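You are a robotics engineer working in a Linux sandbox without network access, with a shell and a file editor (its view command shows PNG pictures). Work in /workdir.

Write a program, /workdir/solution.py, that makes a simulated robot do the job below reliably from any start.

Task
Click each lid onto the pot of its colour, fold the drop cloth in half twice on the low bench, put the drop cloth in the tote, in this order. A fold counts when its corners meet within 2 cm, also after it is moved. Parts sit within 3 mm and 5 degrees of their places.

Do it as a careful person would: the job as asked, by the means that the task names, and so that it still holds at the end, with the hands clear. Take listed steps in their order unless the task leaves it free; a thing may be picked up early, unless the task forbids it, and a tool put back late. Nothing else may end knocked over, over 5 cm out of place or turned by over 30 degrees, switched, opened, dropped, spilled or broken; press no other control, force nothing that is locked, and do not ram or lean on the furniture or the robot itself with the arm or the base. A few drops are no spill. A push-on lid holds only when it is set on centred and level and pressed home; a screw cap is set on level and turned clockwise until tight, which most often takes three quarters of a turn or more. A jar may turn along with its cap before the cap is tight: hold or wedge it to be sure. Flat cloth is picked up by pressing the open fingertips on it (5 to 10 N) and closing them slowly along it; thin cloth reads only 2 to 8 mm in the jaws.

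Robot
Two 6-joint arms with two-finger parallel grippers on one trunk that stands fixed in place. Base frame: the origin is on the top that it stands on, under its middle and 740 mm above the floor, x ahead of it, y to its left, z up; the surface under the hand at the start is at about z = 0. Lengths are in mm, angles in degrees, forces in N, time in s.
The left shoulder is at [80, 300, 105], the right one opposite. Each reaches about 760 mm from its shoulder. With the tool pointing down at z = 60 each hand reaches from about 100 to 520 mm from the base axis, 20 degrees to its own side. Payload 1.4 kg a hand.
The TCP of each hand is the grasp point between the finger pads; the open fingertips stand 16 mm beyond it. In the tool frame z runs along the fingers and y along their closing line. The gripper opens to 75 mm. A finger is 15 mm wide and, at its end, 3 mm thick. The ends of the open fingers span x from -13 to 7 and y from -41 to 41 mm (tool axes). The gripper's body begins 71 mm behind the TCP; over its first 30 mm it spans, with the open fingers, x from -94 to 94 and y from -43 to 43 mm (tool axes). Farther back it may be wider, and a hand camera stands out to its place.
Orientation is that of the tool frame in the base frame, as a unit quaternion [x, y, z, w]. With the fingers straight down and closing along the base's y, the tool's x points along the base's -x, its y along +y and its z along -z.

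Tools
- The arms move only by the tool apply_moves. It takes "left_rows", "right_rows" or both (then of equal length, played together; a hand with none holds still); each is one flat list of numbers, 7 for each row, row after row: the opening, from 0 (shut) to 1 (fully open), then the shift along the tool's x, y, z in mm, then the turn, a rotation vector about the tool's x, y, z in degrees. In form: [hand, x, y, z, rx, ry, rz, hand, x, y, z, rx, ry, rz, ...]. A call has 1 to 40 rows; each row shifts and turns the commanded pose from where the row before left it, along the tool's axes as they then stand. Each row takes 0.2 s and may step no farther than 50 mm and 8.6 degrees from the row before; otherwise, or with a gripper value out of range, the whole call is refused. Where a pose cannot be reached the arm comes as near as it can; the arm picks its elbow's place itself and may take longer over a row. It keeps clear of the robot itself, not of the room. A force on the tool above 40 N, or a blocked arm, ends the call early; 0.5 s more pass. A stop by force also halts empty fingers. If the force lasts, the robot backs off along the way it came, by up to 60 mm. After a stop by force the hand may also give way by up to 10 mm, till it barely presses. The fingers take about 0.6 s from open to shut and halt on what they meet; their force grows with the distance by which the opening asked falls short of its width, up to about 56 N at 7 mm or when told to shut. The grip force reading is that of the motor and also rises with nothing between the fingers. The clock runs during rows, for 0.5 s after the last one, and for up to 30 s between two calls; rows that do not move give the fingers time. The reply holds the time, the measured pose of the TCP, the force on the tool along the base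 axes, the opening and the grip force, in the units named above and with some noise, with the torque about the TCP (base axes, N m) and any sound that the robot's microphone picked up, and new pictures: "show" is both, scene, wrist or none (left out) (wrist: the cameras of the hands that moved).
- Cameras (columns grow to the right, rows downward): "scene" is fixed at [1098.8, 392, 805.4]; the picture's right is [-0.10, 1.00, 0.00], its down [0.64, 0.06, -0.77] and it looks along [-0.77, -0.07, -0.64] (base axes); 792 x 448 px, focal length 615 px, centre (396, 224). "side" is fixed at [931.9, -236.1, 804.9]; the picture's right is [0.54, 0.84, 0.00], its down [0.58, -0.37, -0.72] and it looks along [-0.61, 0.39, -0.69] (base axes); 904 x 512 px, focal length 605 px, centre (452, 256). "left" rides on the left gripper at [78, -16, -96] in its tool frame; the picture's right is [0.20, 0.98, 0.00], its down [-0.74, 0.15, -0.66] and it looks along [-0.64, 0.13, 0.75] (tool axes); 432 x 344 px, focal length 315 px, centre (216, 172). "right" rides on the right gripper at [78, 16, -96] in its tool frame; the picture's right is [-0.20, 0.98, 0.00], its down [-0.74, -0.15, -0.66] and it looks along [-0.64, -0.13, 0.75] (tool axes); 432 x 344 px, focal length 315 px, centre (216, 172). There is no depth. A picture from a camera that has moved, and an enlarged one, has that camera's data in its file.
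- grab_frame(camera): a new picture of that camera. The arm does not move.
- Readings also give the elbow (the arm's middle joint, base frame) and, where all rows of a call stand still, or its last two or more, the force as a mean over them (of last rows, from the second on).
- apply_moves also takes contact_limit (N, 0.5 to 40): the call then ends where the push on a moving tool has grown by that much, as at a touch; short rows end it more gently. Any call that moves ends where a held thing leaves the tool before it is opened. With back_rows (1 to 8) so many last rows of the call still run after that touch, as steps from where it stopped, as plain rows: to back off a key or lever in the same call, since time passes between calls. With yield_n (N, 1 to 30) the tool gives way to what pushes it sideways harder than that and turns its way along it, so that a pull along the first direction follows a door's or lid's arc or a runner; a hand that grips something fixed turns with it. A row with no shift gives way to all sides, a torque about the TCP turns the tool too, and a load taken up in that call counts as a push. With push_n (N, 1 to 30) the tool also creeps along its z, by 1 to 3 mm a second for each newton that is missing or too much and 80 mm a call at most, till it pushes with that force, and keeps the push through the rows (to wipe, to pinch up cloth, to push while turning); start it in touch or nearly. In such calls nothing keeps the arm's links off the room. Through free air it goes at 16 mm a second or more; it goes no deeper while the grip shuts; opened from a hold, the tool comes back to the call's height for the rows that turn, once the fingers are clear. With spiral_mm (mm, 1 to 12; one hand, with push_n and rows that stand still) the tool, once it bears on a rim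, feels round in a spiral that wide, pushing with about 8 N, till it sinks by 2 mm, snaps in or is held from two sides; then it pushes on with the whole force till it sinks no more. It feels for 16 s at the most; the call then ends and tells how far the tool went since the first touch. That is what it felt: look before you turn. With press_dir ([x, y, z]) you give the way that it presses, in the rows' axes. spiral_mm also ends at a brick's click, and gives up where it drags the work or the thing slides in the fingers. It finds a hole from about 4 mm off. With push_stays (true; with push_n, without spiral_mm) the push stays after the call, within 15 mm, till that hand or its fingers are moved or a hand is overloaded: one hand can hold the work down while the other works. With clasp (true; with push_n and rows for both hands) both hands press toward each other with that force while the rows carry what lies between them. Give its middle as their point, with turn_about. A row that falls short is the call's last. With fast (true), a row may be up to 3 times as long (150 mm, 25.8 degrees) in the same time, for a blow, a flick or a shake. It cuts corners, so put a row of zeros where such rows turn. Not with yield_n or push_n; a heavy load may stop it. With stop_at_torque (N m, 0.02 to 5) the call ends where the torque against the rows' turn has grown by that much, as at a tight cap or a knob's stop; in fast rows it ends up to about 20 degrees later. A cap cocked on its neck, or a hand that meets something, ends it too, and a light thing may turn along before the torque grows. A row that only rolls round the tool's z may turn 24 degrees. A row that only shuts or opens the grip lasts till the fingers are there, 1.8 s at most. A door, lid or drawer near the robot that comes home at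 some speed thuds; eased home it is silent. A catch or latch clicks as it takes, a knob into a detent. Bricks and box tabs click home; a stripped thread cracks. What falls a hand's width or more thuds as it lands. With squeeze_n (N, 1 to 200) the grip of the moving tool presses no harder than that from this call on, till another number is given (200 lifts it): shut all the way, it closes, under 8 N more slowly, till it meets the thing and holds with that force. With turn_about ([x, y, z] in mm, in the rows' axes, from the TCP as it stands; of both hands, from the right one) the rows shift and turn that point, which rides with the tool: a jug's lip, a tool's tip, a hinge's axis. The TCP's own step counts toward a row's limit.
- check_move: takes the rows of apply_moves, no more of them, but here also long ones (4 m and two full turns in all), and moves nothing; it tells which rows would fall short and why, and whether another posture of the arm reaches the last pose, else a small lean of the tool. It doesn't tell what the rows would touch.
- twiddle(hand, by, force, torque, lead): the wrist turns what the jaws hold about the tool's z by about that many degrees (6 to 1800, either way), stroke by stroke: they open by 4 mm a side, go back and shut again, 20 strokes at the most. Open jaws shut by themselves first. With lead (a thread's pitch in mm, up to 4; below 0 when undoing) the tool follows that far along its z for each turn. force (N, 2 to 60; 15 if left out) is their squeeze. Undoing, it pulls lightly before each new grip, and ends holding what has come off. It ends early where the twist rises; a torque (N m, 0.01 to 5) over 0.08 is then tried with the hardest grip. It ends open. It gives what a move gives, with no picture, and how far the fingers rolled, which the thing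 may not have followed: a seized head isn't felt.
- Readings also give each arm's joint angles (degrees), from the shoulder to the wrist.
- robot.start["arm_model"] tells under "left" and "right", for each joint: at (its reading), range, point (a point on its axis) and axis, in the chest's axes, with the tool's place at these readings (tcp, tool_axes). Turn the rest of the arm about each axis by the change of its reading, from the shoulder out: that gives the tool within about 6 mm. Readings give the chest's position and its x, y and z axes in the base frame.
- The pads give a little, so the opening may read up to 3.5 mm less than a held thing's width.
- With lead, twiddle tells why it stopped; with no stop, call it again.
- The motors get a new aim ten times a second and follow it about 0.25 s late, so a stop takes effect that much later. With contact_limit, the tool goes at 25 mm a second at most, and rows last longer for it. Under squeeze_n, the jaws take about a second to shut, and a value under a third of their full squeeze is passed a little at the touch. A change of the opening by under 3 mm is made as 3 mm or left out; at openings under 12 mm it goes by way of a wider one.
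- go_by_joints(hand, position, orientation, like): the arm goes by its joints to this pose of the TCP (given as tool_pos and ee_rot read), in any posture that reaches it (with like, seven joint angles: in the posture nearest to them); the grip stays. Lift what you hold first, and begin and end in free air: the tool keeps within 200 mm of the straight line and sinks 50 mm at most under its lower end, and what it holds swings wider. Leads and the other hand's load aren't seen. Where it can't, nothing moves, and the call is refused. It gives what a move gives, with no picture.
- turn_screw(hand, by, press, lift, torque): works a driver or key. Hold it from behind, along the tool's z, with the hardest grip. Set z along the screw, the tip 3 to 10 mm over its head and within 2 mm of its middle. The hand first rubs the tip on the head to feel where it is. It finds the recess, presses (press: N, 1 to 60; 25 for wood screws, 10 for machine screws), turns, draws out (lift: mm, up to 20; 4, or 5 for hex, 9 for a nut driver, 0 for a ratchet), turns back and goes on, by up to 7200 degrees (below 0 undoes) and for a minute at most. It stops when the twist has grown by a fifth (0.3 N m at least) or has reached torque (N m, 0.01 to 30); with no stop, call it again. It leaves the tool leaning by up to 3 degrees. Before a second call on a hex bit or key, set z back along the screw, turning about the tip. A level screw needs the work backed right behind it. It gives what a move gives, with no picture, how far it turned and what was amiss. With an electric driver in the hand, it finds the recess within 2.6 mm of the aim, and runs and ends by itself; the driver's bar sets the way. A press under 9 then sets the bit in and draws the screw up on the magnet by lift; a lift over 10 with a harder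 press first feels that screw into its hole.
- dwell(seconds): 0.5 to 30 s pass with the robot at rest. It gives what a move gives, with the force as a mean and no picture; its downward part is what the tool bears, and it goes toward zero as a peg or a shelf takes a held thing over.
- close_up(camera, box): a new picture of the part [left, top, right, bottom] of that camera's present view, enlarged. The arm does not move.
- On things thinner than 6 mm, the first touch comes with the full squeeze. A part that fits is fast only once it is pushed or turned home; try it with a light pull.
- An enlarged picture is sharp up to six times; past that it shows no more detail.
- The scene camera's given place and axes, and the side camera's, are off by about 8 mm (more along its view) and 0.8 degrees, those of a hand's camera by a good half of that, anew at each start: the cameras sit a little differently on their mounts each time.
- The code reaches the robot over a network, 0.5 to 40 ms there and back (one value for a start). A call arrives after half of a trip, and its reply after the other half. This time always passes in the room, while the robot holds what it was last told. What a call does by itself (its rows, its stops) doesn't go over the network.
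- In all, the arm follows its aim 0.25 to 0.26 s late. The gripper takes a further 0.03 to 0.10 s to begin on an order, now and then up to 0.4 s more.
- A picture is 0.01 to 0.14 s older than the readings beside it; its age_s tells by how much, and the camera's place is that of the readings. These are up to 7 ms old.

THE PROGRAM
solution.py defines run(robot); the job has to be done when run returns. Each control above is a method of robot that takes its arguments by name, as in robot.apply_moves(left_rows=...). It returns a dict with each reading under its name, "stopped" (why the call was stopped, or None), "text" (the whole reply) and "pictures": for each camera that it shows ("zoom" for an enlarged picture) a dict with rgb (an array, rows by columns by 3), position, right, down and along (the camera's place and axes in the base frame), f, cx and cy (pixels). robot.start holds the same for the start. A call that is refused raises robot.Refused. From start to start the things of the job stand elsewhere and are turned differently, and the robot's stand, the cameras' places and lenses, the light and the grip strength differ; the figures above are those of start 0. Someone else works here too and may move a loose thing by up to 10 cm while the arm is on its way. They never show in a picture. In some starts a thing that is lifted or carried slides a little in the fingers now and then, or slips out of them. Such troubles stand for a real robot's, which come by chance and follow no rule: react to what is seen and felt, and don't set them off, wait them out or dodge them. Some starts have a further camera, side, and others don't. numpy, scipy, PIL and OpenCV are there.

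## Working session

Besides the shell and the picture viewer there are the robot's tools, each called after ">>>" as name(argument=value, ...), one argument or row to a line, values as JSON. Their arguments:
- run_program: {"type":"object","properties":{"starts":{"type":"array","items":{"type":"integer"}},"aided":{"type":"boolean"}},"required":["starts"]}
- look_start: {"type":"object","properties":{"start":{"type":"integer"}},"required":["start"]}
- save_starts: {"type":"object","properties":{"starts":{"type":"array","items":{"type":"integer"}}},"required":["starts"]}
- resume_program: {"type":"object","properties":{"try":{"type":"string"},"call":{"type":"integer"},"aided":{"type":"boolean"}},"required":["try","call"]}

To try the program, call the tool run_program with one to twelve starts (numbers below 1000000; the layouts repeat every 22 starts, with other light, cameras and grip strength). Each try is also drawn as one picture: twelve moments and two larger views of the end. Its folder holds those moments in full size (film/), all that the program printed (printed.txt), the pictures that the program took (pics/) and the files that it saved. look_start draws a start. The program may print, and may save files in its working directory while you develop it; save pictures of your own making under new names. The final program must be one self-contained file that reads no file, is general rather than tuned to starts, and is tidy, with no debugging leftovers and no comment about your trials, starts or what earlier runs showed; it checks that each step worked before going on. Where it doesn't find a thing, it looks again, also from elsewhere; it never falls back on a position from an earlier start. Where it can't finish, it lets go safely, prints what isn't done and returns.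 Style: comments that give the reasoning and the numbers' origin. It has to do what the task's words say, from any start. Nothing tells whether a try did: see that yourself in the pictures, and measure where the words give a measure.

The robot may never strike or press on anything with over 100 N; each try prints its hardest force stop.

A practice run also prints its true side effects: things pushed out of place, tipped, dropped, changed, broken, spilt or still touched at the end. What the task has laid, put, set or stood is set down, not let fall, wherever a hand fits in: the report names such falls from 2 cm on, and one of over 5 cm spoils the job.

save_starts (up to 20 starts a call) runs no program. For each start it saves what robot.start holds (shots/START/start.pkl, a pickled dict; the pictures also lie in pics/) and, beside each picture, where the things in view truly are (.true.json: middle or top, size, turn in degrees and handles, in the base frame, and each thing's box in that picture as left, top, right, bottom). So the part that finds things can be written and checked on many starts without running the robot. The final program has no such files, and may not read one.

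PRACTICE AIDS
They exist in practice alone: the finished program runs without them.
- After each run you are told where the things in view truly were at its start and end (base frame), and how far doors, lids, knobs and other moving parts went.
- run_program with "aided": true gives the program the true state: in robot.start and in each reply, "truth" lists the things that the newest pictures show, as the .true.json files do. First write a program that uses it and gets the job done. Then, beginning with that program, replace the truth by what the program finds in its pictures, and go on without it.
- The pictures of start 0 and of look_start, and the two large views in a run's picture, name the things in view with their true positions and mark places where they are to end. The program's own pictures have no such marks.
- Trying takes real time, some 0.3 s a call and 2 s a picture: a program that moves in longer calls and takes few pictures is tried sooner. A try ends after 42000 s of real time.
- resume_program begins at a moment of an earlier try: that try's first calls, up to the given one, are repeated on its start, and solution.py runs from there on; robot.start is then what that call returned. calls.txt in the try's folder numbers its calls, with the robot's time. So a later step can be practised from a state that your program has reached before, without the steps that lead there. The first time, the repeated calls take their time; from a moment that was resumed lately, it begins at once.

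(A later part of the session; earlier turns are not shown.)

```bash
                       for (arm, across), yaw in zip(ends.items(), yaws) for ahead in (0, 50)) / 2
            for arm, ahead, across, inward, how in next_pinches:
                cost += sum(self.strain_at_bench(arm, f(ahead + slide, across),
                                                 f.yaw + f.side * inward * DEG, **how)[0]
                            for slide in (0, 50)) / 3
            return cost

        return cheapest(self.frames(np.arange(-50, 51, 10)), lying, holding, taking)

    def carry_edge(self, frame, width, span, stops, **options):
        """Takes the held edge through these places (ahead, up)."""
        ways = {arm: [frame(ahead, (width + side * span) / 2, up) for ahead, up in stops]
                for arm, side in ((self.far, -1), (self.near, 1))}
        self.carry(ways, **options)

    def lay_lower_half(self, frame, width, span, hang, wishes=None):
        """Gives the frame in which the fixed cameras then see the lower edge, which slides."""
        self.carry_edge(frame, width, span, [(-30, hang + 25)], wishes=wishes, speed=180, rest=6)
        self.carry_edge(frame, width, span, [(0.3 * hang, 0.77 * hang), (0.64 * hang, 0.44 * hang)],
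                        speed=130)
        ends = {self.far: frame(0, 0), self.near: frame(0, width)}
        offs = {arm: [] for arm in ends}
        for shot in self.fixed_shots(np.vstack([square_round(frame(30, across), 120, 240, 0)
                                                for across in (0, width)])):
            for arm, end in ends.items():
                place = end + 30 * along(frame.yaw)
                corners = self.chart(shot, place, 150).corners(place, 100, self.inward(arm, frame), 24 * DEG)
                note('edge', arm.name, end, corners)
                offs[arm] += [c.place - end for c in corners if c.flat or c.square][:1]
        known = offs[self.far] + offs[self.near] or [np.zeros(3)]
        return self.frame_of({arm: end + np.mean(offs[arm] or known, 0) for arm, end in ends.items()})

    def take_edge(self, corners, **options):
        """Each hand takes the corner (place, bisector) that is meant for it. Gives them as seen."""
        taken = {}
        for arm, (place, inward) in corners.items():
            taken[arm] = self.take_corner(
                arm, [place, place + 50 * along(inward)],
                lambda c: norm(c.place - place) < 110 and abs(wrap(c.inward - inward)) < 40 * DEG,
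                insist=True, spread=30, **options)
        if not all(taken.values()):
            raise Trouble("the cloth's edge does not lie flat")
        return taken

    def take_lower_edge(self, frame, span):
        """Lays the cloth down, and takes it anew by the corners that hung free. Only then is it
        sure that both hands hold it from the same face."""
        laid = self.lay_lower_half(frame, SHORT, span, LONG - 11)
        see(self, 'laid')
        self.carry_edge(frame, SHORT, span - 15, [(280, 130), (255, 55)])
        self.let_go(self.arms)
        self.take_edge({arm: (laid(0, across), self.inward(arm, laid))
                        for arm, across in ((self.far, 0), (self.near, SHORT))}, inset=17)

    def find_lower_corners(self, frame, width, span, layered):
        """The hands creep back over the lower edge till their cameras have its corners."""
        found = {}
        for ahead in (45, 22, 0, -22):
            self.carry_edge(frame, width, span, [(ahead, 45)], speed=80)
            for arm, across in ((self.far, 0), (self.near, width)):
                chart = self.chart(self.hand_shot(arm), frame(ahead - 10, across), 90, 0.75)
                corners = chart.corners(frame(0, across), 65, self.inward(arm, frame), 24 * DEG)
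                note('lower', arm.name, frame(0, across), corners)
                corners = [c for c in corners if c.flat or c.square and layered]
                if corners:
                    found[arm] = min(corners, key=lambda c: c.place @ along(c.inward))
            if len(found) == 2 and ahead < 30:
                return found
        return None

    def fold(self, frame, width, length, layered=False):
        """Folds the held edge onto the lower one. Gives the corners where they meet."""
        options = NARROW if layered else {}
        span = width - sum(arm.hold.inset[0] for arm in self.arms) * np.sqrt(0.5)
        hang = length - 11
        wishes = {arm: self.plan_touch(arm, frame(25, across), self.inward(arm, frame) + arm.hold.yaw,
                                       alone=True, spread=15, **options)
                  for arm, across in ((self.far, 10), (self.near, width - 10))}
        self.carry({arm: [arm.tip + 60 * UP] for arm in self.arms})
        for attempt in range(3):
            if attempt or not layered:
                self.carry_edge(frame, width, span - 25, [(90, hang + 60)], wishes=wishes, speed=180)
                self.shake(along(frame.yaw))
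            laid = self.lay_lower_half(frame, width, span, hang, wishes)
            see(self, 'half')
            self.carry_edge(laid, width, span, [(0.5 * hang, 0.47 * hang), (0.32 * hang, 0.37 * hang),
                                                (0.18 * hang, 0.23 * hang)], speed=130)
            lower = self.find_lower_corners(laid, width, span, layered)
            if lower:
                break
        else:
            raise Trouble("the cloth's lower edge does not lie flat")
        tips = {arm: c.place + turn(2, c.inward) @ arm.hold.inset + 4 * UP for arm, c in lower.items()}
        self.carry({arm: [tip + 16 * UP, tip + 5 * UP] for arm, tip in tips.items()}, speed=50, rest=1)
        for arm, tip in tips.items():
            self.settle(arm, tip, 2, 3)
            note('placed', arm.name, arm.tip - tip, 'yaw off', wrap(yaw_of(arm.pose[1]) - lower[arm].inward - arm.hold.yaw) / DEG)
        see(self, 'placed')
        self.let_go(self.arms)
        see(self, 'folded')
        for arm, corner in lower.items():
            note('gap', arm.name, self.gap_at(arm, corner))
        return lower

    def gap_at(self, arm, corner):
        """How far from this lower corner the top one lies; None if it does not show."""
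        self.set_jaws({arm: JAW})
        for _ in range(2):
            shot = self.look_at(arm, corner.place + 15 * along(corner.inward), corner.inward, self.drapes(50), 220)
            if shot:
                top = self.chart(shot, corner.place, 100, 0.75).top_corner(corner)
                note('top at', top, 'lower', corner.place)
                return None if top is None else norm(top - corner.place)
            self.among(self.drapes(50), lambda: self.park(corner.place[None], [self.other(arm)]))
        return None

    def fold_twice(self):
        far, near = self.far, self.near
        span = self.take_short_edge()
        save(self, 'short')
        frame = self.plan_fold(SHORT, LONG, [(near, 0, 0, 45, NARROW), (far, HALF_LONG, 0, 135, NARROW)])
        self.take_lower_edge(frame, span - 5)
        see(self, 'edge')
        save(self, 'edge')
        lower = self.fold(frame, SHORT, LONG)
        save(self, 'once')
        return self.fold_again(lower)

    def fold_again(self, lower):
        far, near = self.far, self.near
        frame = self.frame_of({arm: corner.place for arm, corner in lower.items()})
        self.among(self.drapes(50), lambda: self.park(frame(0)[None], [near]))
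        taken = self.take_edge({far: (frame(HALF_LONG), frame.yaw + frame.side * 135 * DEG),
                                near: (frame(0), frame.yaw + frame.side * 45 * DEG)},
                               layered=True, **NARROW)
        for arm in self.arms:
            arm.hold.neat = False  # two layers are of no use for a fresh start
        width = norm(taken[far].place - taken[near].place)
        see(self, 'side %d' % width)
        frame = self.plan_fold(width, SHORT, [(self.stower, 0, width, -45, ANY_WAY)],
                               (far.hold.yaw, near.hold.yaw), **NARROW)
        lower = self.fold(frame, width, SHORT, layered=True)
        save(self, 'twice')
        return lower[near]

    # -- into the tote --------------------------------------------------------

    @property
    def stower(self):
        return min(self.arms, key=lambda arm: norm(arm.base - self.tote.place))

    def plan_stow(self, arm):
        """The frame of the folded cloth in the tote and the hand's attitude at its corners."""
        best = np.inf, None, None
        for flip, skew, ahead, across in itertools.product((-90, 90), (0, -6, 6), (0, -12, 12), (0, -12, 12)):
            frame = Frames(self.tote.place * [1, 1, 0], heading(self.tote.axes[:, 0]) + (flip + skew) * DEG, self.near.side)
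            frame.origin = frame(ahead - SHORT / 4, across - HALF_LONG / 2, Tote.FLOOR)
            inward = self.inward(self.near, frame)
            tip = frame(0, HALF_LONG, 8) + turn(2, inward) @ arm.hold.inset
            off, lean, swing = grid(np.arange(-30, 31, 10), np.arange(-20, 41, 10), np.arange(-30, 31, 10))
            tools = tool_axes(inward + arm.hold.yaw + off * DEG, lean * DEG, swing * DEG)
            q = arm.for_tip(tip, tools)
            cost = (np.abs(off) / 5 + np.abs(lean - 8) / 8 + np.abs(swing) / 5 + np.hypot(ahead, across) / 5 + abs(skew) / 2
                    + shortfall(arm.room_in_joints(q) / DEG, 16, 9)
                    + shortfall(self.clearance(arm, q, 40, touch=30, ignore=[self.tote]), 20, 4) / 3)
            centres, radii = arm.bulk(np.nan_to_num(q), 40)
            cost += shortfall((self.tote.distance(centres + 12 * UP * (radii < 6)[:, None]) - radii).min(-1), 14, 5)
            if cost.min() < best[0]:
                best = cost.min(), frame, tools[cost.argmin()]
        if best[1] is None:
            raise Trouble("the tote stands out of reach")
        note('stow', best[0], best[1].origin, best[1].yaw / DEG)
        return best[1:]

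    def stow(self, corner):
        """One hand pinches the four corners together, so that they cannot part, and drags the
        cloth into the tote from one end to the other."""
        arm = self.stower
        self.among(self.drapes(50), lambda: self.park(corner.place[None], [self.other(arm)]))
        if not self.take_corner(arm, [corner.place], lambda c: norm(c.place - corner.place) < 40,
                                insist=True, inset=22, layered=True):
            raise Trouble("the folded cloth's corners are not to be had")
        arm.hold.neat = False
        frame, tool = self.plan_stow(arm)
        tip = frame(0, HALF_LONG, 8) + turn(2, self.inward(self.near, frame)) @ arm.hold.inset
        tail = frame(SHORT / 2, 0)
        hang, way = norm(tail - tip), unit(at_height(tip - tail, 0))
        high = hang + Tote.HEIGHT + 30
        self.carry({arm: [arm.tip + 0.3 * hang * along(corner.inward) + 0.5 * hang * UP,
                          at_height(arm.tip + 0.5 * hang * along(corner.inward), high)]})
        see(self, 'lifted')
        self.carry({arm: [at_height(tail + 20 * way, high)]}, {arm: tool}, speed=180, rest=6)
        see(self, 'over')
        self.carry({arm: [tail + 20 * way + hang * UP, tail + hang * (0.45 * way + 0.62 * UP),
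                          tail + hang * (0.85 * way + 0.25 * UP), tip + 6 * UP]}, speed=100, rest=1)
        self.settle(arm, tip, 3, 2)
        see(self, 'in')
        self.let_go([arm])
        see(self, 'stowed')
EOF
cat > exp/util.py <<'EOF'
def V(*a): return np.array(a,float)
def truth_corners(m): return np.array([t for t in m.robot.truth if t['name']=='drop cloth'][0]['own_corners'])
def see(m,text):
    if not m.robot.truth: return note('##',text,'t=%.0f'%m.reply['clock'])
    t=[]
    for s in m.fixed_shots():
        keep(m,s,text);t=[t for t in m.robot.truth if t['name']=='drop cloth'] or t
    if not t: note('##',text,'not in view');return
    c=np.array(t[0]['own_corners'])
    note('##',text,'t=%.0f'%m.reply['clock'],c.astype(int).tolist(),'sides',norm(c-np.roll(c,-1,0)).astype(int),[(a.name[0],int(norm(c-a.tip).argmin()),int(norm(c-a.tip).min()),a.opening,'N' if a.hold.neat else 'r') for a in m.arms if a.hold])
EOF
sh mk.sh <<'EOF'
def main(robot):
    m=Folder(robot);m.survey();save(m)
    for k in range(6):
        try:
            m.stow(m.fold_twice());break
        except Trouble as t:
            note('TROUBLE',t);see(m,'trouble')
            if m.reply['clock']>750 or os.path.exists('once.pkl'): break
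            m.regroup()
EOF
cd dev; cat > d2.py <<'EOF'
from pl import *
import glob,time
D=lib.DEG
lib.note=lambda *a: print('   ',*a)
for f in ['041_start0','041_start15','041_start19','041_start1','041_start5','035_start31','035_start18']:
    m=state(f,lib.Folder);print(f,m.board_pose[0],m.tote.place);far,near=m.far,m.near
    for a in m.arms: a.hold=None
    def stow():
        h=lib.Hold.__new__(lib.Hold);h.inset=np.array([22.,0,0]);m.stower.hold=h
        for h.yaw in (0,np.pi): 
            fr,tool=m.plan_stow(m.stower);print('      tool z',tool[:,2]*100)
    for g in (lambda:m.plan_tail(far,near,540),lambda:m.plan_fold(330,480,[(near,0,0,45,lib.NARROW),(far,236,0,135,lib.NARROW)]),lambda:m.plan_fold(236,330,[(m.stower,0,236,-45,lib.ANY_WAY)],**lib.NARROW),stow):
        try: g()
        except lib.Trouble as e: print('   ',e)
EOF
time python3 d2.py
```

```text
041_start0 [366. -34.   0.] [343. 743.   0.]
    frame [310. 227.   0.] -14.999999999999998 cost 3.8505107451597342
    frame [190. 167.   0.] -20.0 cost 23.94333123383678
    frame [270. 187.   0.] -20.0 cost 8.766666666666667
    stow 0.25 [464. 665.   4.] 92.15641829472185
      tool z [ 12.  13. -98.]
    stow 7.394112549695428 [210. 809.   4.] -87.84358170527814
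      tool z [ 44.  47. -77.]
041_start15 [366. -35.   0.] [414. 687.  -1.]
    frame [370. 220.   0.] -14.999999999999998 cost 3.857148621951612
    frame [190. 160.   0.] -20.0 cost 18.392692616197625
    frame [310. 160.   0.] -10.0 cost 8.566666666666666
    stow 0.25 [514. 583.   4.] 78.70991762347771
      tool z [ 14.  10. -98.]
    stow 6.254804366894852 [315. 791.   4.] -101.29008237652228
      tool z [ 43.  50. -75.]
041_start19 [ 363. -184.    0.] [398. 556.  -0.]
    frame [250.  98.   0.] -45.0 cost 3.1164991652557905
    frame [210.  18.   0.] -20.0 cost 24.14898816461863
    frame [230.  98.   0.] -50.0 cost 8.438118163631707
    stow 0.25 [536. 516.   4.] 108.7790849164688
      tool z [  8.  16. -98.]
    stow 2.75 [259. 596.   4.] -71.22091508353118
      tool z [ 22.  45. -87.]
041_start1 [ 465. -485.    0.] [488. 261.   0.]
    frame [310. -35.   0.] 45.0 cost 2.904633070623661
    frame [230. -95.   0.] 40.0 cost 13.119512352159521
    frame [430.  85.   0.] -50.0 cost 12.925557225261294
    stow 0.25 [623. 312.   4.] -104.47821040838527
      tool z [  9. -15. -98.]
    stow 2.75 [353. 211.   4.] 75.52178959161473
      tool z [ 25. -43. -87.]
041_start5 [ 462. -484.    0.] [507. 249.   0.]
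    frame [270. -62.   0.] 45.0 cost 3.1148352168619446
    frame [230. -62.   0.] 29.999999999999996 cost 11.924885674323253
    frame [270.  98.   0.] -29.999999999999996 cost 12.875977412970196
    stow 0.25 [628. 327.   4.] -91.80144006937857
      tool z [ 12. -13. -98.]
    stow 2.75 [387. 170.   4.] 88.19855993062143
      tool z [ 34. -36. -87.]
035_start31 [367. -33.   0.] [366. 700.  -0.]
    frame [350. 229.   0.] -14.999999999999998 cost 3.8824644790313037
    frame [170. 169.   0.] -20.0 cost 20.40706222529163
    frame [270. 169.   0.] -20.0 cost 8.415732477165882
    stow 0.25 [490. 627.   4.] 94.64301316646545
      tool z [ 11.  13. -98.]
    stow 4.0 [241. 772.   4.] -85.35698683353453
      tool z [ 42.  49. -77.]
035_start18 [365. -85.   0.] [323. 716.  -0.]
    frame [310. 173.   0.] -29.999999999999996 cost 3.3152877364367495
    frame [210. 133.   0.] -20.0 cost 19.67556156326884
    frame [250. 153.   0.] -29.999999999999996 cost 8.166666666666668
    stow 0.25 [437. 629.   4.] 87.48841931614595
      tool z [ 13.  12. -98.]
    stow 4.0 [209. 804.   4.] -92.51158068385405
      tool z [ 47.  43. -77.]
real	0m27.734s
user	0m27.251s
sys	0m0.567s
```

>>> run_program(
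  starts=[0,1,2,5,9,13,14,15,17,19,26,33],
  aided=true,
)

```text
start 0: the program ran to its end; ended at 885 s after 528 calls; force stops 0; side effects: drop cloth is still touched; picture: runs/042_start0/film.png
truly, at the start (base frame, mm): pot lid middle [405.0, -89.0, 19.0], turned 90.0 degrees; pot lid middle [483.0, -112.0, 19.0], turned 87.0 degrees; pot lid middle [245.0, -89.0, 19.0], turned 90.0 degrees; pot lid middle [325.0, -89.0, 19.0], turned 90.0 degrees; drop cloth middle [383.0, 276.0, 29.0], its own corners [[292.0, 377.0, 1.0], [366.0, 292.0, 1.0], [316.0, 182.0, 6.0], [492.0, 251.0, 2.0]], 16% lying open; low bench top [200.0, 330.0, 0.0], turned 90.0 degrees; tote top [348.0, 734.0, 4.0], turned 92.0 degrees; paint pot board middle [365.0, -35.0, 9.0], turned 90.0 degrees; paint pot strip middle [365.0, 1.0, 33.0], turned 90.0 degrees
truly, at the end (base frame, mm): pot lid middle [405.0, -89.0, 19.0], turned 90.0 degrees; pot lid middle [483.0, -112.0, 19.0], turned 87.0 degrees; pot lid middle [245.0, -89.0, 19.0], turned 90.0 degrees; pot lid middle [325.0, -89.0, 19.0], turned 90.0 degrees; drop cloth middle [482.0, 217.0, 32.0], its own corners [[389.0, -26.0, 153.0], [468.0, 214.0, 1.0], [493.0, 323.0, 5.0], [446.0, 385.0, 5.0]], 25% lying open; low bench top [200.0, 330.0, 0.0], turned 90.0 degrees; tote top [348.0, 734.0, 4.0], turned 92.0 degrees; paint pot strip middle [365.0, 1.0, 33.0], turned 90.0 degrees; paint pot board middle [365.0, -35.0, 9.0], turned 90.0 degrees; tote middle [348.0, 734.0, 30.0], turned 92.0 degrees
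saved state after own call 39
saved short after own call 136

start 1: the program ran to its end; ended at 837 s after 476 calls; force stops 0; side effects: drop cloth is still touched; picture: runs/042_start1/film.png
truly, at the start (base frame, mm): pot lid middle [505.0, -539.0, 19.0], turned 90.0 degrees; pot lid middle [585.0, -539.0, 19.0], turned 90.0 degrees; pot lid middle [345.0, -539.0, 19.0], turned 90.0 degrees; pot lid middle [425.0, -539.0, 19.0], turned 90.0 degrees; drop cloth middle [443.0, -222.0, 27.0], its own corners [[358.0, -126.0, 1.0], [416.0, -224.0, 1.0], [367.0, -324.0, 6.0], [522.0, -225.0, 1.0]], 15% lying open; low bench top [300.0, -120.0, 0.0], turned 90.0 degrees; tote top [486.0, 257.0, 4.0], turned 76.0 degrees; tote middle [486.0, 257.0, 30.0], turned 76.0 degrees; paint pot board middle [465.0, -485.0, 9.0], turned 90.0 degrees; paint pot strip middle [465.0, -449.0, 33.0], turned 90.0 degrees
truly, at the end (base frame, mm): pot lid middle [505.0, -539.0, 19.0], turned 90.0 degrees; pot lid middle [585.0, -539.0, 19.0], turned 90.0 degrees; pot lid middle [345.0, -539.0, 19.0], turned 90.0 degrees; pot lid middle [425.0, -539.0, 19.0], turned 90.0 degrees; drop cloth middle [374.0, -254.0, 27.0], its own corners [[351.0, -317.0, 45.0], [302.0, -378.0, 4.0], [357.0, -16.0, 121.0], [252.0, -185.0, 1.0]], 26% lying open; low bench top [300.0, -120.0, 0.0], turned 90.0 degrees; tote top [486.0, 257.0, 4.0], turned 76.0 degrees; paint pot strip middle [465.0, -449.0, 33.0], turned 90.0 degrees; paint pot board middle [465.0, -485.0, 9.0], turned 90.0 degrees; tote middle [486.0, 257.0, 30.0], turned 76.0 degrees
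saved state after own call 47
saved short after own call 306

start 2: the program ran to its end; ended at 809 s after 470 calls; force stops 0; side effects: drop cloth is still touched; picture: runs/042_start2/film.png
truly, at the start (base frame, mm): pot lid middle [505.0, -539.0, 19.0], turned 90.0 degrees; pot lid middle [614.0, -525.0, 19.0], turned -45.0 degrees; pot lid middle [347.0, -519.0, 19.0], turned 86.0 degrees; pot lid middle [425.0, -539.0, 19.0], turned 90.0 degrees; drop cloth middle [401.0, -169.0, 26.0], its own corners [[345.0, -44.0, 2.0], [397.0, -141.0, 1.0], [317.0, -244.0, 9.0], [424.0, -229.0, 49.0]], 16% lying open; low bench top [300.0, -120.0, 0.0], turned 90.0 degrees; tote top [467.0, 241.0, 4.0], turned 88.0 degrees; tote middle [467.0, 241.0, 30.0], turned 88.0 degrees; paint pot board middle [465.0, -485.0, 9.0], turned 90.0 degrees; paint pot strip middle [465.0, -449.0, 33.0], turned 90.0 degrees; small spray bottle middle [-240.0, -700.0, 272.0], turned -90.0 degrees
truly, at the end (base frame, mm): pot lid middle [505.0, -539.0, 19.0], turned 90.0 degrees; pot lid middle [614.0, -525.0, 19.0], turned -45.0 degrees; pot lid middle [347.0, -519.0, 19.0], turned 86.0 degrees; pot lid middle [425.0, -539.0, 19.0], turned 90.0 degrees; drop cloth middle [535.0, -125.0, 20.0], its own corners [[553.0, -333.0, 117.0], [433.0, -209.0, 1.0], [480.0, 63.0, 1.0], [416.0, -11.0, 1.0]], 40% lying open; low bench top [300.0, -120.0, 0.0], turned 90.0 degrees; tote top [467.0, 241.0, 4.0], turned 88.0 degrees; paint pot strip middle [465.0, -449.0, 33.0], turned 90.0 degrees; paint pot board middle [465.0, -485.0, 9.0], turned 90.0 degrees; tote middle [467.0, 241.0, 30.0], turned 88.0 degrees
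saved state after own call 49
saved short after own call 232

start 5: the program ran to its end; ended at 775 s after 434 calls; force stops 0; side effects: none; picture: runs/042_start5/film.png
truly, at the start (base frame, mm): pot lid middle [505.0, -539.0, 19.0], turned 90.0 degrees; pot lid middle [586.0, -557.0, 19.0], turned 135.0 degrees; pot lid middle [345.0, -539.0, 19.0], turned 90.0 degrees; pot lid middle [421.0, -521.0, 19.0], turned -107.0 degrees; drop cloth middle [438.0, -233.0, 30.0], its own corners [[352.0, -122.0, 1.0], [426.0, -219.0, 1.0], [387.0, -317.0, 6.0], [508.0, -224.0, 25.0]], 15% lying open; low bench top [300.0, -120.0, 0.0], turned 90.0 degrees; tote top [507.0, 243.0, 4.0], turned 88.0 degrees; tote middle [507.0, 243.0, 30.0], turned 88.0 degrees; paint pot board middle [465.0, -485.0, 9.0], turned 90.0 degrees; paint pot strip middle [465.0, -449.0, 33.0], turned 90.0 degrees
truly, at the end (base frame, mm): pot lid middle [505.0, -539.0, 19.0], turned 90.0 degrees; pot lid middle [586.0, -557.0, 19.0], turned 135.0 degrees; pot lid middle [345.0, -539.0, 19.0], turned 90.0 degrees; pot lid middle [421.0, -521.0, 19.0], turned -107.0 degrees; drop cloth middle [490.0, -126.0, 5.0], its own corners [[425.0, -380.0, 1.0], [229.0, -90.0, 11.0], [480.0, 71.0, 40.0], [655.0, -177.0, 25.0]], 65% lying open; low bench top [300.0, -120.0, 0.0], turned 90.0 degrees; tote top [507.0, 243.0, 4.0], turned 88.0 degrees; paint pot strip middle [465.0, -449.0, 33.0], turned 90.0 degrees; paint pot board middle [465.0, -485.0, 9.0], turned 90.0 degrees; tote middle [507.0, 243.0, 30.0], turned 88.0 degrees
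saved state after own call 49
saved short after own call 230
saved edge after own call 264
saved short after own call 405

start 9: the program ran to its end; ended at 960 s after 581 calls; force stops 0; side effects: none; picture: runs/042_start9/film.png
truly, at the start (base frame, mm): pot lid middle [405.0, -89.0, 19.0], turned 90.0 degrees; pot lid middle [485.0, -89.0, 19.0], turned 90.0 degrees; pot lid middle [245.0, -89.0, 19.0], turned 90.0 degrees; pot lid middle [325.0, -89.0, 19.0], turned 90.0 degrees; drop cloth middle [347.0, 281.0, 31.0], its own corners [[258.0, 375.0, 1.0], [332.0, 285.0, 1.0], [293.0, 169.0, 6.0], [442.0, 280.0, 37.0]], 15% lying open; low bench top [200.0, 330.0, 0.0], turned 90.0 degrees; tote top [365.0, 694.0, 4.0], turned 95.0 degrees; paint pot board middle [365.0, -35.0, 9.0], turned 90.0 degrees; paint pot strip middle [365.0, 1.0, 33.0], turned 90.0 degrees; tote middle [365.0, 694.0, 30.0], turned 95.0 degrees
truly, at the end (base frame, mm): pot lid middle [405.0, -89.0, 19.0], turned 90.0 degrees; pot lid middle [485.0, -89.0, 19.0], turned 90.0 degrees; pot lid middle [245.0, -89.0, 19.0], turned 90.0 degrees; pot lid middle [325.0, -89.0, 19.0], turned 90.0 degrees; drop cloth middle [463.0, 232.0, 8.0], its own corners [[376.0, 253.0, 1.0], [349.0, 407.0, 19.0], [526.0, 382.0, 14.0], [407.0, 113.0, 18.0]], 44% lying open; low bench top [200.0, 330.0, 0.0], turned 90.0 degrees; tote top [365.0, 694.0, 4.0], turned 95.0 degrees; paint pot strip middle [365.0, 1.0, 33.0], turned 90.0 degrees; paint pot board middle [365.0, -35.0, 9.0], turned 90.0 degrees; tote middle [365.0, 694.0, 30.0], turned 95.0 degrees
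saved state after own call 50
saved short after own call 558

start 13: the program ran to its end; ended at 831 s after 472 calls; force stops 1, the hardest at 101 N; side effects: drop cloth is still touched; picture: runs/042_start13/film.png
truly, at the start (base frame, mm): pot lid middle [435.0, -168.0, 19.0], turned -4.0 degrees; pot lid middle [526.0, -158.0, 19.0], turned -113.0 degrees; pot lid middle [280.0, -159.0, 19.0], turned -70.0 degrees; pot lid middle [361.0, -164.0, 19.0], turned 7.0 degrees; drop cloth middle [388.0, 228.0, 28.0], its own corners [[331.0, 364.0, 1.0], [370.0, 240.0, 1.0], [302.0, 141.0, 24.0], [496.0, 209.0, 1.0]], 16% lying open; low bench top [250.0, 280.0, 0.0], turned 90.0 degrees; tote top [460.0, 671.0, 4.0], turned 97.0 degrees; paint pot board middle [415.0, -85.0, 9.0], turned 90.0 degrees; paint pot strip middle [415.0, -49.0, 33.0], turned 90.0 degrees; tote middle [460.0, 671.0, 30.0], turned 97.0 degrees
truly, at the end (base frame, mm): pot lid middle [436.0, -168.0, 19.0], turned -4.0 degrees; pot lid middle [527.0, -158.0, 19.0], turned -113.0 degrees; pot lid middle [281.0, -159.0, 18.0], turned -70.0 degrees; pot lid middle [362.0, -164.0, 19.0], turned 6.0 degrees; drop cloth middle [502.0, 162.0, 30.0], its own corners [[526.0, 347.0, 151.0], [468.0, 249.0, 1.0], [436.0, 37.0, 3.0], [435.0, 35.0, 1.0]], 24% lying open; low bench top [250.0, 280.0, 0.0], turned 90.0 degrees; tote top [460.0, 671.0, 4.0], turned 97.0 degrees; paint pot strip middle [416.0, -49.0, 33.0], turned 90.0 degrees; paint pot board middle [416.0, -85.0, 9.0], turned 90.0 degrees; tote middle [460.0, 671.0, 30.0], turned 97.0 degrees
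saved state after own call 50
saved short after own call 234
saved short after own call 378

start 14: the program ran to its end; ended at 837 s after 489 calls; force stops 0; side effects: drop cloth is still touched; picture: runs/042_start14/film.png
truly, at the start (base frame, mm): pot lid middle [505.0, -539.0, 19.0], turned 90.0 degrees; pot lid middle [606.0, -557.0, 17.0], turned -102.0 degrees; pot lid middle [336.0, -526.0, 19.0], turned 15.0 degrees; pot lid middle [433.0, -523.0, 19.0], turned -173.0 degrees; drop cloth middle [376.0, -151.0, 23.0], its own corners [[318.0, -49.0, 7.0], [354.0, -150.0, 1.0], [272.0, -235.0, 1.0], [443.0, -167.0, 43.0]], 15% lying open; low bench top [300.0, -120.0, 0.0], turned 90.0 degrees; tote top [470.0, 280.0, 4.0], turned 91.0 degrees; tote middle [470.0, 280.0, 30.0], turned 91.0 degrees; paint pot board middle [465.0, -485.0, 9.0], turned 90.0 degrees; paint pot strip middle [465.0, -449.0, 33.0], turned 90.0 degrees
truly, at the end (base frame, mm): pot lid middle [505.0, -539.0, 19.0], turned 90.0 degrees; pot lid middle [606.0, -558.0, 17.0], turned -102.0 degrees; pot lid middle [336.0, -526.0, 19.0], turned 15.0 degrees; pot lid middle [433.0, -523.0, 19.0], turned -173.0 degrees; drop cloth middle [391.0, -288.0, 24.0], its own corners [[365.0, -338.0, 15.0], [213.0, -368.0, 13.0], [425.0, -42.0, 114.0], [388.0, -222.0, 1.0]], 31% lying open; low bench top [300.0, -120.0, 0.0], turned 90.0 degrees; tote top [470.0, 280.0, 4.0], turned 91.0 degrees; paint pot strip middle [465.0, -449.0, 33.0], turned 90.0 degrees; paint pot board middle [465.0, -485.0, 9.0], turned 90.0 degrees; tote middle [470.0, 280.0, 30.0], turned 91.0 degrees
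saved state after own call 49
saved short after own call 149
saved short after own call 277
saved edge after own call 311

start 15: the program ran to its end; ended at 1016 s after 609 calls; force stops 1, the hardest at 83 N; side effects: drop cloth is still touched; picture: runs/042_start15/film.png
truly, at the start (base frame, mm): pot lid middle [405.0, -89.0, 19.0], turned 90.0 degrees; pot lid middle [485.0, -89.0, 19.0], turned 90.0 degrees; pot lid middle [227.0, -71.0, 19.0], turned 104.0 degrees; pot lid middle [307.0, -112.0, 19.0], turned -93.0 degrees; drop cloth middle [413.0, 250.0, 28.0], its own corners [[326.0, 339.0, 1.0], [392.0, 256.0, 1.0], [340.0, 167.0, 1.0], [493.0, 242.0, 14.0]], 15% lying open; low bench top [200.0, 330.0, 0.0], turned 90.0 degrees; tote top [416.0, 680.0, 4.0], turned 79.0 degrees; paint pot board middle [365.0, -35.0, 9.0], turned 90.0 degrees; paint pot strip middle [365.0, 1.0, 33.0], turned 90.0 degrees; tote middle [416.0, 680.0, 30.0], turned 79.0 degrees
truly, at the end (base frame, mm): pot lid middle [405.0, -89.0, 19.0], turned 90.0 degrees; pot lid middle [485.0, -89.0, 19.0], turned 90.0 degrees; pot lid middle [227.0, -71.0, 19.0], turned 104.0 degrees; pot lid middle [307.0, -112.0, 19.0], turned -93.0 degrees; drop cloth middle [475.0, 240.0, 10.0], its own corners [[366.0, 302.0, 9.0], [358.0, 422.0, 7.0], [543.0, 378.0, 12.0], [417.0, 94.0, 13.0]], 38% lying open; low bench top [200.0, 330.0, 0.0], turned 90.0 degrees; tote top [416.0, 680.0, 4.0], turned 79.0 degrees; paint pot strip middle [365.0, 1.0, 33.0], turned 90.0 degrees; paint pot board middle [365.0, -35.0, 9.0], turned 90.0 degrees; tote middle [416.0, 680.0, 30.0], turned 79.0 degrees
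saved state after own call 50
saved short after own call 414
saved short after own call 581

start 17: the program ran to its end; ended at 663 s after 399 calls; force stops 0; side effects: none; picture: runs/042_start17/film.png
truly, at the start (base frame, mm): pot lid middle [428.0, -139.0, 19.0], turned -176.0 degrees; pot lid middle [510.0, -170.0, 14.0], turned -101.0 degrees; pot lid middle [245.0, -139.0, 19.0], turned 90.0 degrees; pot lid middle [325.0, -139.0, 19.0], turned 90.0 degrees; drop cloth middle [365.0, 275.0, 27.0], its own corners [[297.0, 402.0, 3.0], [343.0, 276.0, 1.0], [294.0, 160.0, 2.0], [469.0, 260.0, 1.0]], 16% lying open; low bench top [200.0, 280.0, 0.0], turned 90.0 degrees; tote top [380.0, 607.0, 4.0], turned 80.0 degrees; paint pot board middle [365.0, -85.0, 9.0], turned 90.0 degrees; paint pot strip middle [365.0, -49.0, 33.0], turned 90.0 degrees; tote middle [380.0, 607.0, 30.0], turned 80.0 degrees
truly, at the end (base frame, mm): pot lid middle [428.0, -139.0, 19.0], turned -176.0 degrees; pot lid middle [510.0, -170.0, 14.0], turned -101.0 degrees; pot lid middle [245.0, -139.0, 19.0], turned 90.0 degrees; pot lid middle [325.0, -139.0, 19.0], turned 90.0 degrees; drop cloth middle [362.0, 180.0, 13.0], its own corners [[279.0, 196.0, 13.0], [507.0, 106.0, 37.0], [222.0, 206.0, 9.0], [396.0, 201.0, 1.0]], 32% lying open; low bench top [200.0, 280.0, 0.0], turned 90.0 degrees; tote top [380.0, 607.0, 4.0], turned 80.0 degrees; paint pot board middle [365.0, -85.0, 9.0], turned 90.0 degrees; paint pot strip middle [365.0, -49.0, 33.0], turned 90.0 degrees
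saved state after own call 50
saved short after own call 140

start 19: the program ran to its end; ended at 793 s after 461 calls; force stops 0; side effects: drop cloth is still touched; picture: runs/042_start19/film.png
truly, at the start (base frame, mm): pot lid middle [409.0, -248.0, 19.0], turned 120.0 degrees; pot lid middle [485.0, -239.0, 19.0], turned 90.0 degrees; pot lid middle [245.0, -239.0, 19.0], turned 90.0 degrees; pot lid middle [320.0, -264.0, 19.0], turned -15.0 degrees; drop cloth middle [352.0, 167.0, 27.0], its own corners [[292.0, 277.0, 1.0], [335.0, 172.0, 1.0], [292.0, 75.0, 1.0], [402.0, 119.0, 53.0]], 15% lying open; low bench top [200.0, 180.0, 0.0], turned 90.0 degrees; tote top [400.0, 551.0, 4.0], turned 109.0 degrees; paint pot board middle [365.0, -185.0, 9.0], turned 90.0 degrees; paint pot strip middle [365.0, -149.0, 33.0], turned 90.0 degrees; tote middle [400.0, 551.0, 30.0], turned 109.0 degrees
truly, at the end (base frame, mm): pot lid middle [409.0, -248.0, 19.0], turned 120.0 degrees; pot lid middle [485.0, -239.0, 19.0], turned 90.0 degrees; pot lid middle [245.0, -239.0, 19.0], turned 90.0 degrees; pot lid middle [320.0, -264.0, 19.0], turned -15.0 degrees; drop cloth middle [424.0, 209.0, 21.0], its own corners [[415.0, 345.0, 41.0], [352.0, 362.0, 1.0], [376.0, -59.0, 135.0], [309.0, 165.0, 7.0]], 35% lying open; low bench top [200.0, 180.0, 0.0], turned 90.0 degrees; tote top [400.0, 551.0, 4.0], turned 109.0 degrees; paint pot strip middle [365.0, -149.0, 33.0], turned 90.0 degrees; paint pot board middle [365.0, -185.0, 9.0], turned 90.0 degrees; tote middle [400.0, 551.0, 30.0], turned 109.0 degrees
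saved state after own call 48
saved short after own call 150
saved edge after own call 184
saved short after own call 322

start 26: the program ran to its end; ended at 851 s after 481 calls; force stops 0; side effects: none; picture: runs/042_start26/film.png
truly, at the start (base frame, mm): pot lid middle [443.0, -173.0, 19.0], turned 68.0 degrees; pot lid middle [553.0, -191.0, 19.0], turned 103.0 degrees; pot lid middle [295.0, -189.0, 19.0], turned 90.0 degrees; pot lid middle [365.0, -215.0, 19.0], turned -74.0 degrees; drop cloth middle [460.0, 177.0, 26.0], its own corners [[374.0, 268.0, 1.0], [449.0, 180.0, 1.0], [391.0, 42.0, 1.0], [525.0, 179.0, 1.0]], 17% lying open; low bench top [250.0, 230.0, 0.0], turned 90.0 degrees; tote top [398.0, 597.0, 4.0], turned 105.0 degrees; paint pot board middle [415.0, -135.0, 9.0], turned 90.0 degrees; paint pot strip middle [415.0, -99.0, 33.0], turned 90.0 degrees; tote middle [398.0, 597.0, 30.0], turned 105.0 degrees
truly, at the end (base frame, mm): pot lid middle [443.0, -173.0, 19.0], turned 68.0 degrees; pot lid middle [553.0, -191.0, 19.0], turned 103.0 degrees; pot lid middle [295.0, -189.0, 19.0], turned 90.0 degrees; pot lid middle [365.0, -215.0, 19.0], turned -74.0 degrees; drop cloth middle [436.0, 95.0, 13.0], its own corners [[388.0, -35.0, 1.0], [551.0, 232.0, 1.0], [324.0, 283.0, 3.0], [357.0, 114.0, 5.0]], 37% lying open; low bench top [250.0, 230.0, 0.0], turned 90.0 degrees; tote top [398.0, 597.0, 4.0], turned 105.0 degrees; paint pot strip middle [415.0, -99.0, 33.0], turned 90.0 degrees; tote middle [398.0, 597.0, 30.0], turned 105.0 degrees; paint pot board middle [415.0, -135.0, 9.0], turned 90.0 degrees
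saved state after own call 49
saved short after own call 142
saved short after own call 333
saved short after own call 458

start 33: the program ran to its end; ended at 938 s after 560 calls; force stops 0; side effects: none; picture: runs/042_start33/film.png
truly, at the start (base frame, mm): pot lid middle [455.0, -189.0, 19.0], turned 90.0 degrees; pot lid middle [559.0, -176.0, 19.0], turned 25.0 degrees; pot lid middle [285.0, -186.0, 19.0], turned 28.0 degrees; pot lid middle [375.0, -189.0, 19.0], turned 90.0 degrees; drop cloth middle [388.0, 212.0, 31.0], its own corners [[333.0, 333.0, 1.0], [369.0, 225.0, 1.0], [303.0, 134.0, 1.0], [454.0, 202.0, 34.0]], 14% lying open; low bench top [250.0, 230.0, 0.0], turned 90.0 degrees; tote top [390.0, 640.0, 4.0], turned 82.0 degrees; paint pot board middle [415.0, -135.0, 9.0], turned 90.0 degrees; paint pot strip middle [415.0, -99.0, 33.0], turned 90.0 degrees; tote middle [390.0, 640.0, 30.0], turned 82.0 degrees
truly, at the end (base frame, mm): pot lid middle [455.0, -189.0, 19.0], turned 90.0 degrees; pot lid middle [559.0, -176.0, 19.0], turned 25.0 degrees; pot lid middle [285.0, -186.0, 19.0], turned 28.0 degrees; pot lid middle [375.0, -189.0, 19.0], turned 90.0 degrees; drop cloth middle [458.0, 251.0, 8.0], its own corners [[343.0, 161.0, 1.0], [349.0, 447.0, 12.0], [533.0, 398.0, 5.0], [398.0, 92.0, 1.0]], 51% lying open; low bench top [250.0, 230.0, 0.0], turned 90.0 degrees; tote top [390.0, 640.0, 4.0], turned 82.0 degrees; paint pot strip middle [415.0, -99.0, 33.0], turned 90.0 degrees; tote middle [390.0, 640.0, 30.0], turned 82.0 degrees; paint pot board middle [415.0, -135.0, 9.0], turned 90.0 degrees
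saved state after own call 49
saved short after own call 224
saved short after own call 324
saved short after own call 537
```

```bash
cd /workdir; for d in runs/042_*; do echo "== ${d##*/}: $(grep -E '##|TROUBLE' $d/notes.txt | grep -v -E '## (flaps|trouble|laid|half)' | sed -E 's/^([0-9]+): ## /\1 /; s/ t=[0-9]+ \[\[.*\]\] sides \[[^]]*\]//; s/\(.([lr]).,\s*([0-9]), ([0-9]+), [0-9.]+, .([Nr]).\)/\1\2\4/g; s/[][,]//g; s/: TROUBLE/ !!/; s/the cloth.s //; s/the cloth //' | cut -c1-70 | tr '\n' '|')"; done
```

```text
== 042_start0: 68 end l0N|86 tail 399 l0N r2N|100 span 548 l0N r2N|126 span 277 l3N r2N|136 rolled 299 l3N r2N|162 !! edge does not lie flat|185 tail 415 l0N r2r|200 span 585 l0N r2r|219 !! no corner of lies flat|243 tail 450 l0N r2r|256 span 579 l0N r2r|275 !! no corner of lies flat|314 end l2r|337 tail 371 l2r r1r|341 !! was not carried through: out of reach|382 end l0r|399 tail 295 l0r r2r|412 span 420 l0r r3r|431 !! no corner of lies flat|471 end l2r|492 tail 352 l2r r0N|507 span 470 l2r r0N|526 !! no corner of lies flat|
== 042_start1: 81 end r2r|101 tail 352 l0r r2r|111 span 414 l1r r2r|130 !! no corner of lies flat|168 end r0r|190 tail 417 l3N r0r|200 span 465 l3N r0r|219 !! no corner of lies flat|242 tail 363 l3N r1N|259 span 583 l3N r1N|286 span 298 l3N r2N|295 rolled 285 l3N r2N|306 rolled 303 l3N r2N|332 !! edge does not lie flat|355 tail 450 l3r r1N|367 span 565 l3r r1N|395 span 411 l2N r1N|417 !! no corner of lies flat|440 tail 366 l2N r0r|455 span 545 l2N r0r|474 !! no corner of lies flat|
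== 042_start13: 80 end l0r|99 tail 278 l0r r2r|111 span 386 l0r r3r|130 !! no corner of lies flat|163 end l1N|182 tail 357 l1N r3N|199 span 587 l1N r3N|225 span 286 l2N r3N|234 rolled 284 l2N r3N|261 !! edge does not lie flat|301 tail 450 l1N r3r|311 span 513 l1N r3r|340 span 430 l1N r2N|367 span 304 l3N r2N|378 rolled 323 l3N r2N|399 !! edge does not lie flat|423 end l0N|440 tail 384 l0N r2r|451 span 466 l0N r2r|470 !! no corner of lies flat|
== 042_start14: 78 end r2r|98 tail 415 l0N r2r|111 span 545 l0N r2r|138 span 281 l0N r1N|149 rolled 311 l0N r1N|170 !! edge does not lie flat|209 end r3r|228 tail 436 l1N r3r|240 span 548 l1N r3r|266 span 274 l1N r0N|277 rolled 311 l1N r0N|311 edge l2N r3N|375 !! lower edge does not lie flat|398 tail 424 l2N r0r|412 span 579 l2N r0r|431 !! no corner of lies flat|453 tail 411 l2N r0N|468 span 594 l2N r0N|487 !! no corner of lies flat|
== 042_start15: 81 end l2r|108 tail 382 l2r r0r|119 span 460 l2r r0r|138 !! no corner of lies flat|168 end l3N|188 tail 443 l3N r1r|199 span 534 l3N r1r|232 span 407 l3N r0N|251 !! no corner of lies flat|271 tail 376 l2r r0N|280 span 432 l3r r0N|322 span 523 l2N r0N|341 !! no corner of lies flat|361 tail 449 l2r r0N|375 span 585 l2r r0N|404 span 290 l1N r0N|414 rolled 285 l1N r0N|435 !! edge does not lie flat|473 end l0r|492 tail 358 l0r r2r|505 span 484 l0r r2r|544 span 385 l0r r3N|571 span 289 l2N r3N|581 rolled 290 l2N r3N|607 !! edge does not lie flat|
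== 042_start17: 71 end l2N|90 tail 450 l2N r0N|103 span 581 l2N r0N|131 span 300 l1N r0N|140 rolled 295 l1N r0N|166 !! edge does not lie flat|187 tail 432 l2N r0r|200 span 549 l2N r0r|240 span 405 l2N r1N|240 !! the left arm cannot reach|334 !! tail is not to be had|361 !! tail is not to be had|382 !! no end of is to be had|397 !! no end of is to be had|
== 042_start19: 69 end l0N|98 tail 382 l0N r2r|110 span 497 l0N r2r|137 span 297 l0N r3N|150 rolled 380 l0N r3N|184 edge l1N r2N|248 !! lower edge does not lie flat|272 tail 450 l0r r2N|286 span 581 l0r r2N|312 span 276 l3N r2N|322 rolled 304 l3N r2N|348 !! edge does not lie flat|371 tail 305 l0N r2r|381 span 380 l0N r3r|400 !! no corner of lies flat|424 tail 340 l0N r2N|440 span 532 l0N r2N|459 !! no corner of lies flat|
== 042_start2: 82 end r0r|113 tail 230 l2N r0r|131 span 483 l2N r0r|150 !! no corner of lies flat|171 tail 450 l2N r0r|184 span 594 l2N r0r|212 span 317 l2N r3N|221 rolled 283 l2N r3N|232 rolled 318 l2N r3N|253 !! edge does not lie flat|314 end r1r|334 tail 358 l3r r1r|347 span 482 l3r r1r|366 !! no corner of lies flat|393 end r0N|412 tail 413 l2r r0N|416 !! has slipped out|436 tail 426 l2r r0N|449 span 556 l2r r0N|468 !! no corner of lies flat|
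== 042_start26: 72 end l2N|91 tail 436 l2N r0N|106 span 589 l2N r0N|132 span 277 l1N r0N|142 rolled 305 l1N r0N|168 !! edge does not lie flat|190 tail 399 l2N r0r|204 span 539 l2N r0r|242 span 437 l2N r1N|261 !! no corner of lies flat|280 tail 381 l3N r1N|296 span 593 l3N r1N|323 span 292 l0N r1N|333 rolled 309 l0N r1N|359 !! edge does not lie flat|381 tail 450 l3N r1r|392 span 539 l3N r1r|421 span 447 l3N r0N|448 span 291 l1N r0N|458 rolled 302 l1N r0N|479 !! edge does not lie flat|
== 042_start33: 80 end l2r|100 tail 426 l2r r0r|108 span 457 l2r r0r|127 !! no corner of lies flat|154 end l2N|174 tail 327 l2N r1N|186 span 433 l2N r1N|213 span 299 l0N r1N|224 rolled 319 l0N r1N|250 !! edge does not lie flat|272 tail 450 l3N r1N|283 span 534 l3N r1N|310 span 345 l2N r1N|324 rolled 379 l2N r1N|345 !! edge does not lie flat|381 end l0r|398 tail 311 l0r r3r|408 span 366 l0r r3r|427 !! no corner of lies flat|466 end l1r|485 tail 322 l1r r3N|497 span 425 l1r r3N|525 span 309 l2N r3N|537 rolled 327 l2N r3N|558 !! edge does not lie flat|
== 042_start5: 79 end r2r|98 tail 382 l0r r2r|109 span 458 l0r r2r|128 !! no corner of lies flat|160 end r3N|178 tail 407 l1N r3N|193 span 585 l1N r3N|219 span 278 l1N r0N|230 rolled 307 l1N r0N|264 edge l2N r3N|267 !! was not carried through: stopped in row 4 (right hand): the hel|287 tail 443 l2N r0r|300 span 565 l2N r0r|319 !! no corner of lies flat|343 tail 450 l2N r0r|356 span 568 l2N r0r|384 span 315 l2N r3N|394 rolled 306 l2N r3N|405 rolled 319 l2N r3N|432 !! edge does not lie flat|
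== 042_start9: 83 end l0r|111 tail 230 l0r r2r|127 span 427 l0r r2r|146 !! no corner of lies flat|183 end l0r|201 tail 261 l0r r2r|213 span 365 l0r r2r|232 !! no corner of lies flat|262 end l3N|282 tail 450 l3N r1r|295 span 592 l3N r1r|314 !! no corner of lies flat|339 tail 428 l3N r1r|350 span 513 l3N r1r|369 !! no corner of lies flat|392 tail 430 l3N r1r|403 span 497 l3N r1r|422 !! no corner of lies flat|449 end l0N|470 tail 386 l0N r2r|485 span 584 l0N r2r|520 span 431 l0N r3N|547 span 306 l2N r3N|558 rolled 312 l2N r3N|579 !! edge does not lie flat|
```

```bash
cd /workdir && for s in 13 15; do echo == $s; grep -n -B7 -A3 -E '!.*(force|blocked)' runs/042_start$s/notes.txt | cut -c1-250; done; cd dev; python3 ks.py 042 ' laid F' 6 330
```

```text
== 13
131-264: carry {'left': array([175. ,   5.8, 570. ])} gap 283.63 clear [39]
132-265: shake left [65, 65]
133-266: carry {'left': array([175. ,   5.8, 562.5])} gap 279.67 clear [68]
134-267: carry {'left': array([330. , 274.3, 352.5])} gap 280.83 clear [68]
135-273: tail [210.   66.5   0. ] Corner([228.8 -42.3] in 75 angle 90 straight 0.00 hems [0. 0.]) ahead -84.81 length 582.49
136-276: pinch right Corner([228.2 -41.3] in 77 angle 90 straight 0.00 hems [0. 0.]) yaw 74.60 lean 10.00
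137-281: pressed [-4.1 -0.1  9.7] [-7.0, -1.5, 25.9] level 1.77
138:282:    ! 507.00 stopped in row 1 (right hand): the force on the tool passed its limit at 101 N (the readings are from after the stop); the commanded pose is now the measured one ['stopped in row 1 (right hand): the force on the tool passed its l
139-286: shut [9.2 1.5 1.7] 0.00 39.10
140-287: carry {'right': array([226.9, -17.1, 110. ])} gap 167.39 clear [18]
141-291: pinch right Corner([230.9 -15.1] in 67 angle 90 straight 0.00 hems [0. 0.]) yaw 76.53 lean 5.00
== 15
9-81: carry {'left': array([231.9,  92.6, 480. ])} gap 330.30 clear [42]
10-82: shake left [64, 64]
11-83: carry {'left': array([231.9,  92.6, 400. ])} gap 335.78 clear [126]
12-84: carry {'left': array([312.1, 392.1, 190. ])} gap 339.18 clear [60]
13-92: tail [250.  160.2   0. ] Corner([192.5  39. ] in 90 angle 90 straight 0.00 hems [0. 0.]) ahead -132.00 length 512.00
14-95: pinch right Corner([188.2  38.5] in 93 angle 90 straight 0.00 hems [0. 0.]) yaw 89.63 lean 10.00
15-101: pressed [ 2.2 -3.1  9.9] [-3.9, -4.4, 26.2] level -2.87
16:102:    ! 168.70 stopped in row 1 (right hand): the force on the tool passed its limit at 83 N (the readings are from after the stop); the commanded pose is now the measured one ['stopped in row 1 (right hand): the force on the tool passed its lim
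17-106: shut [9.  4.8 4.2] 3.30 17.20
18-108: ## tail 382 t=173 [[207, 118, 1], [252, 148, 1], [309, 390, 196], [294, 291, 1]] sides [ 54 315 219 193] [('l', 2, 9, 3.1, 'r'), ('r', 0, 55, 3.3, 'r')]
19-108: carry {'right': array([380., -44., 540.]), 'left': array([380., 338., 540.])} gap 97.01 clear [46, 77]
42
```

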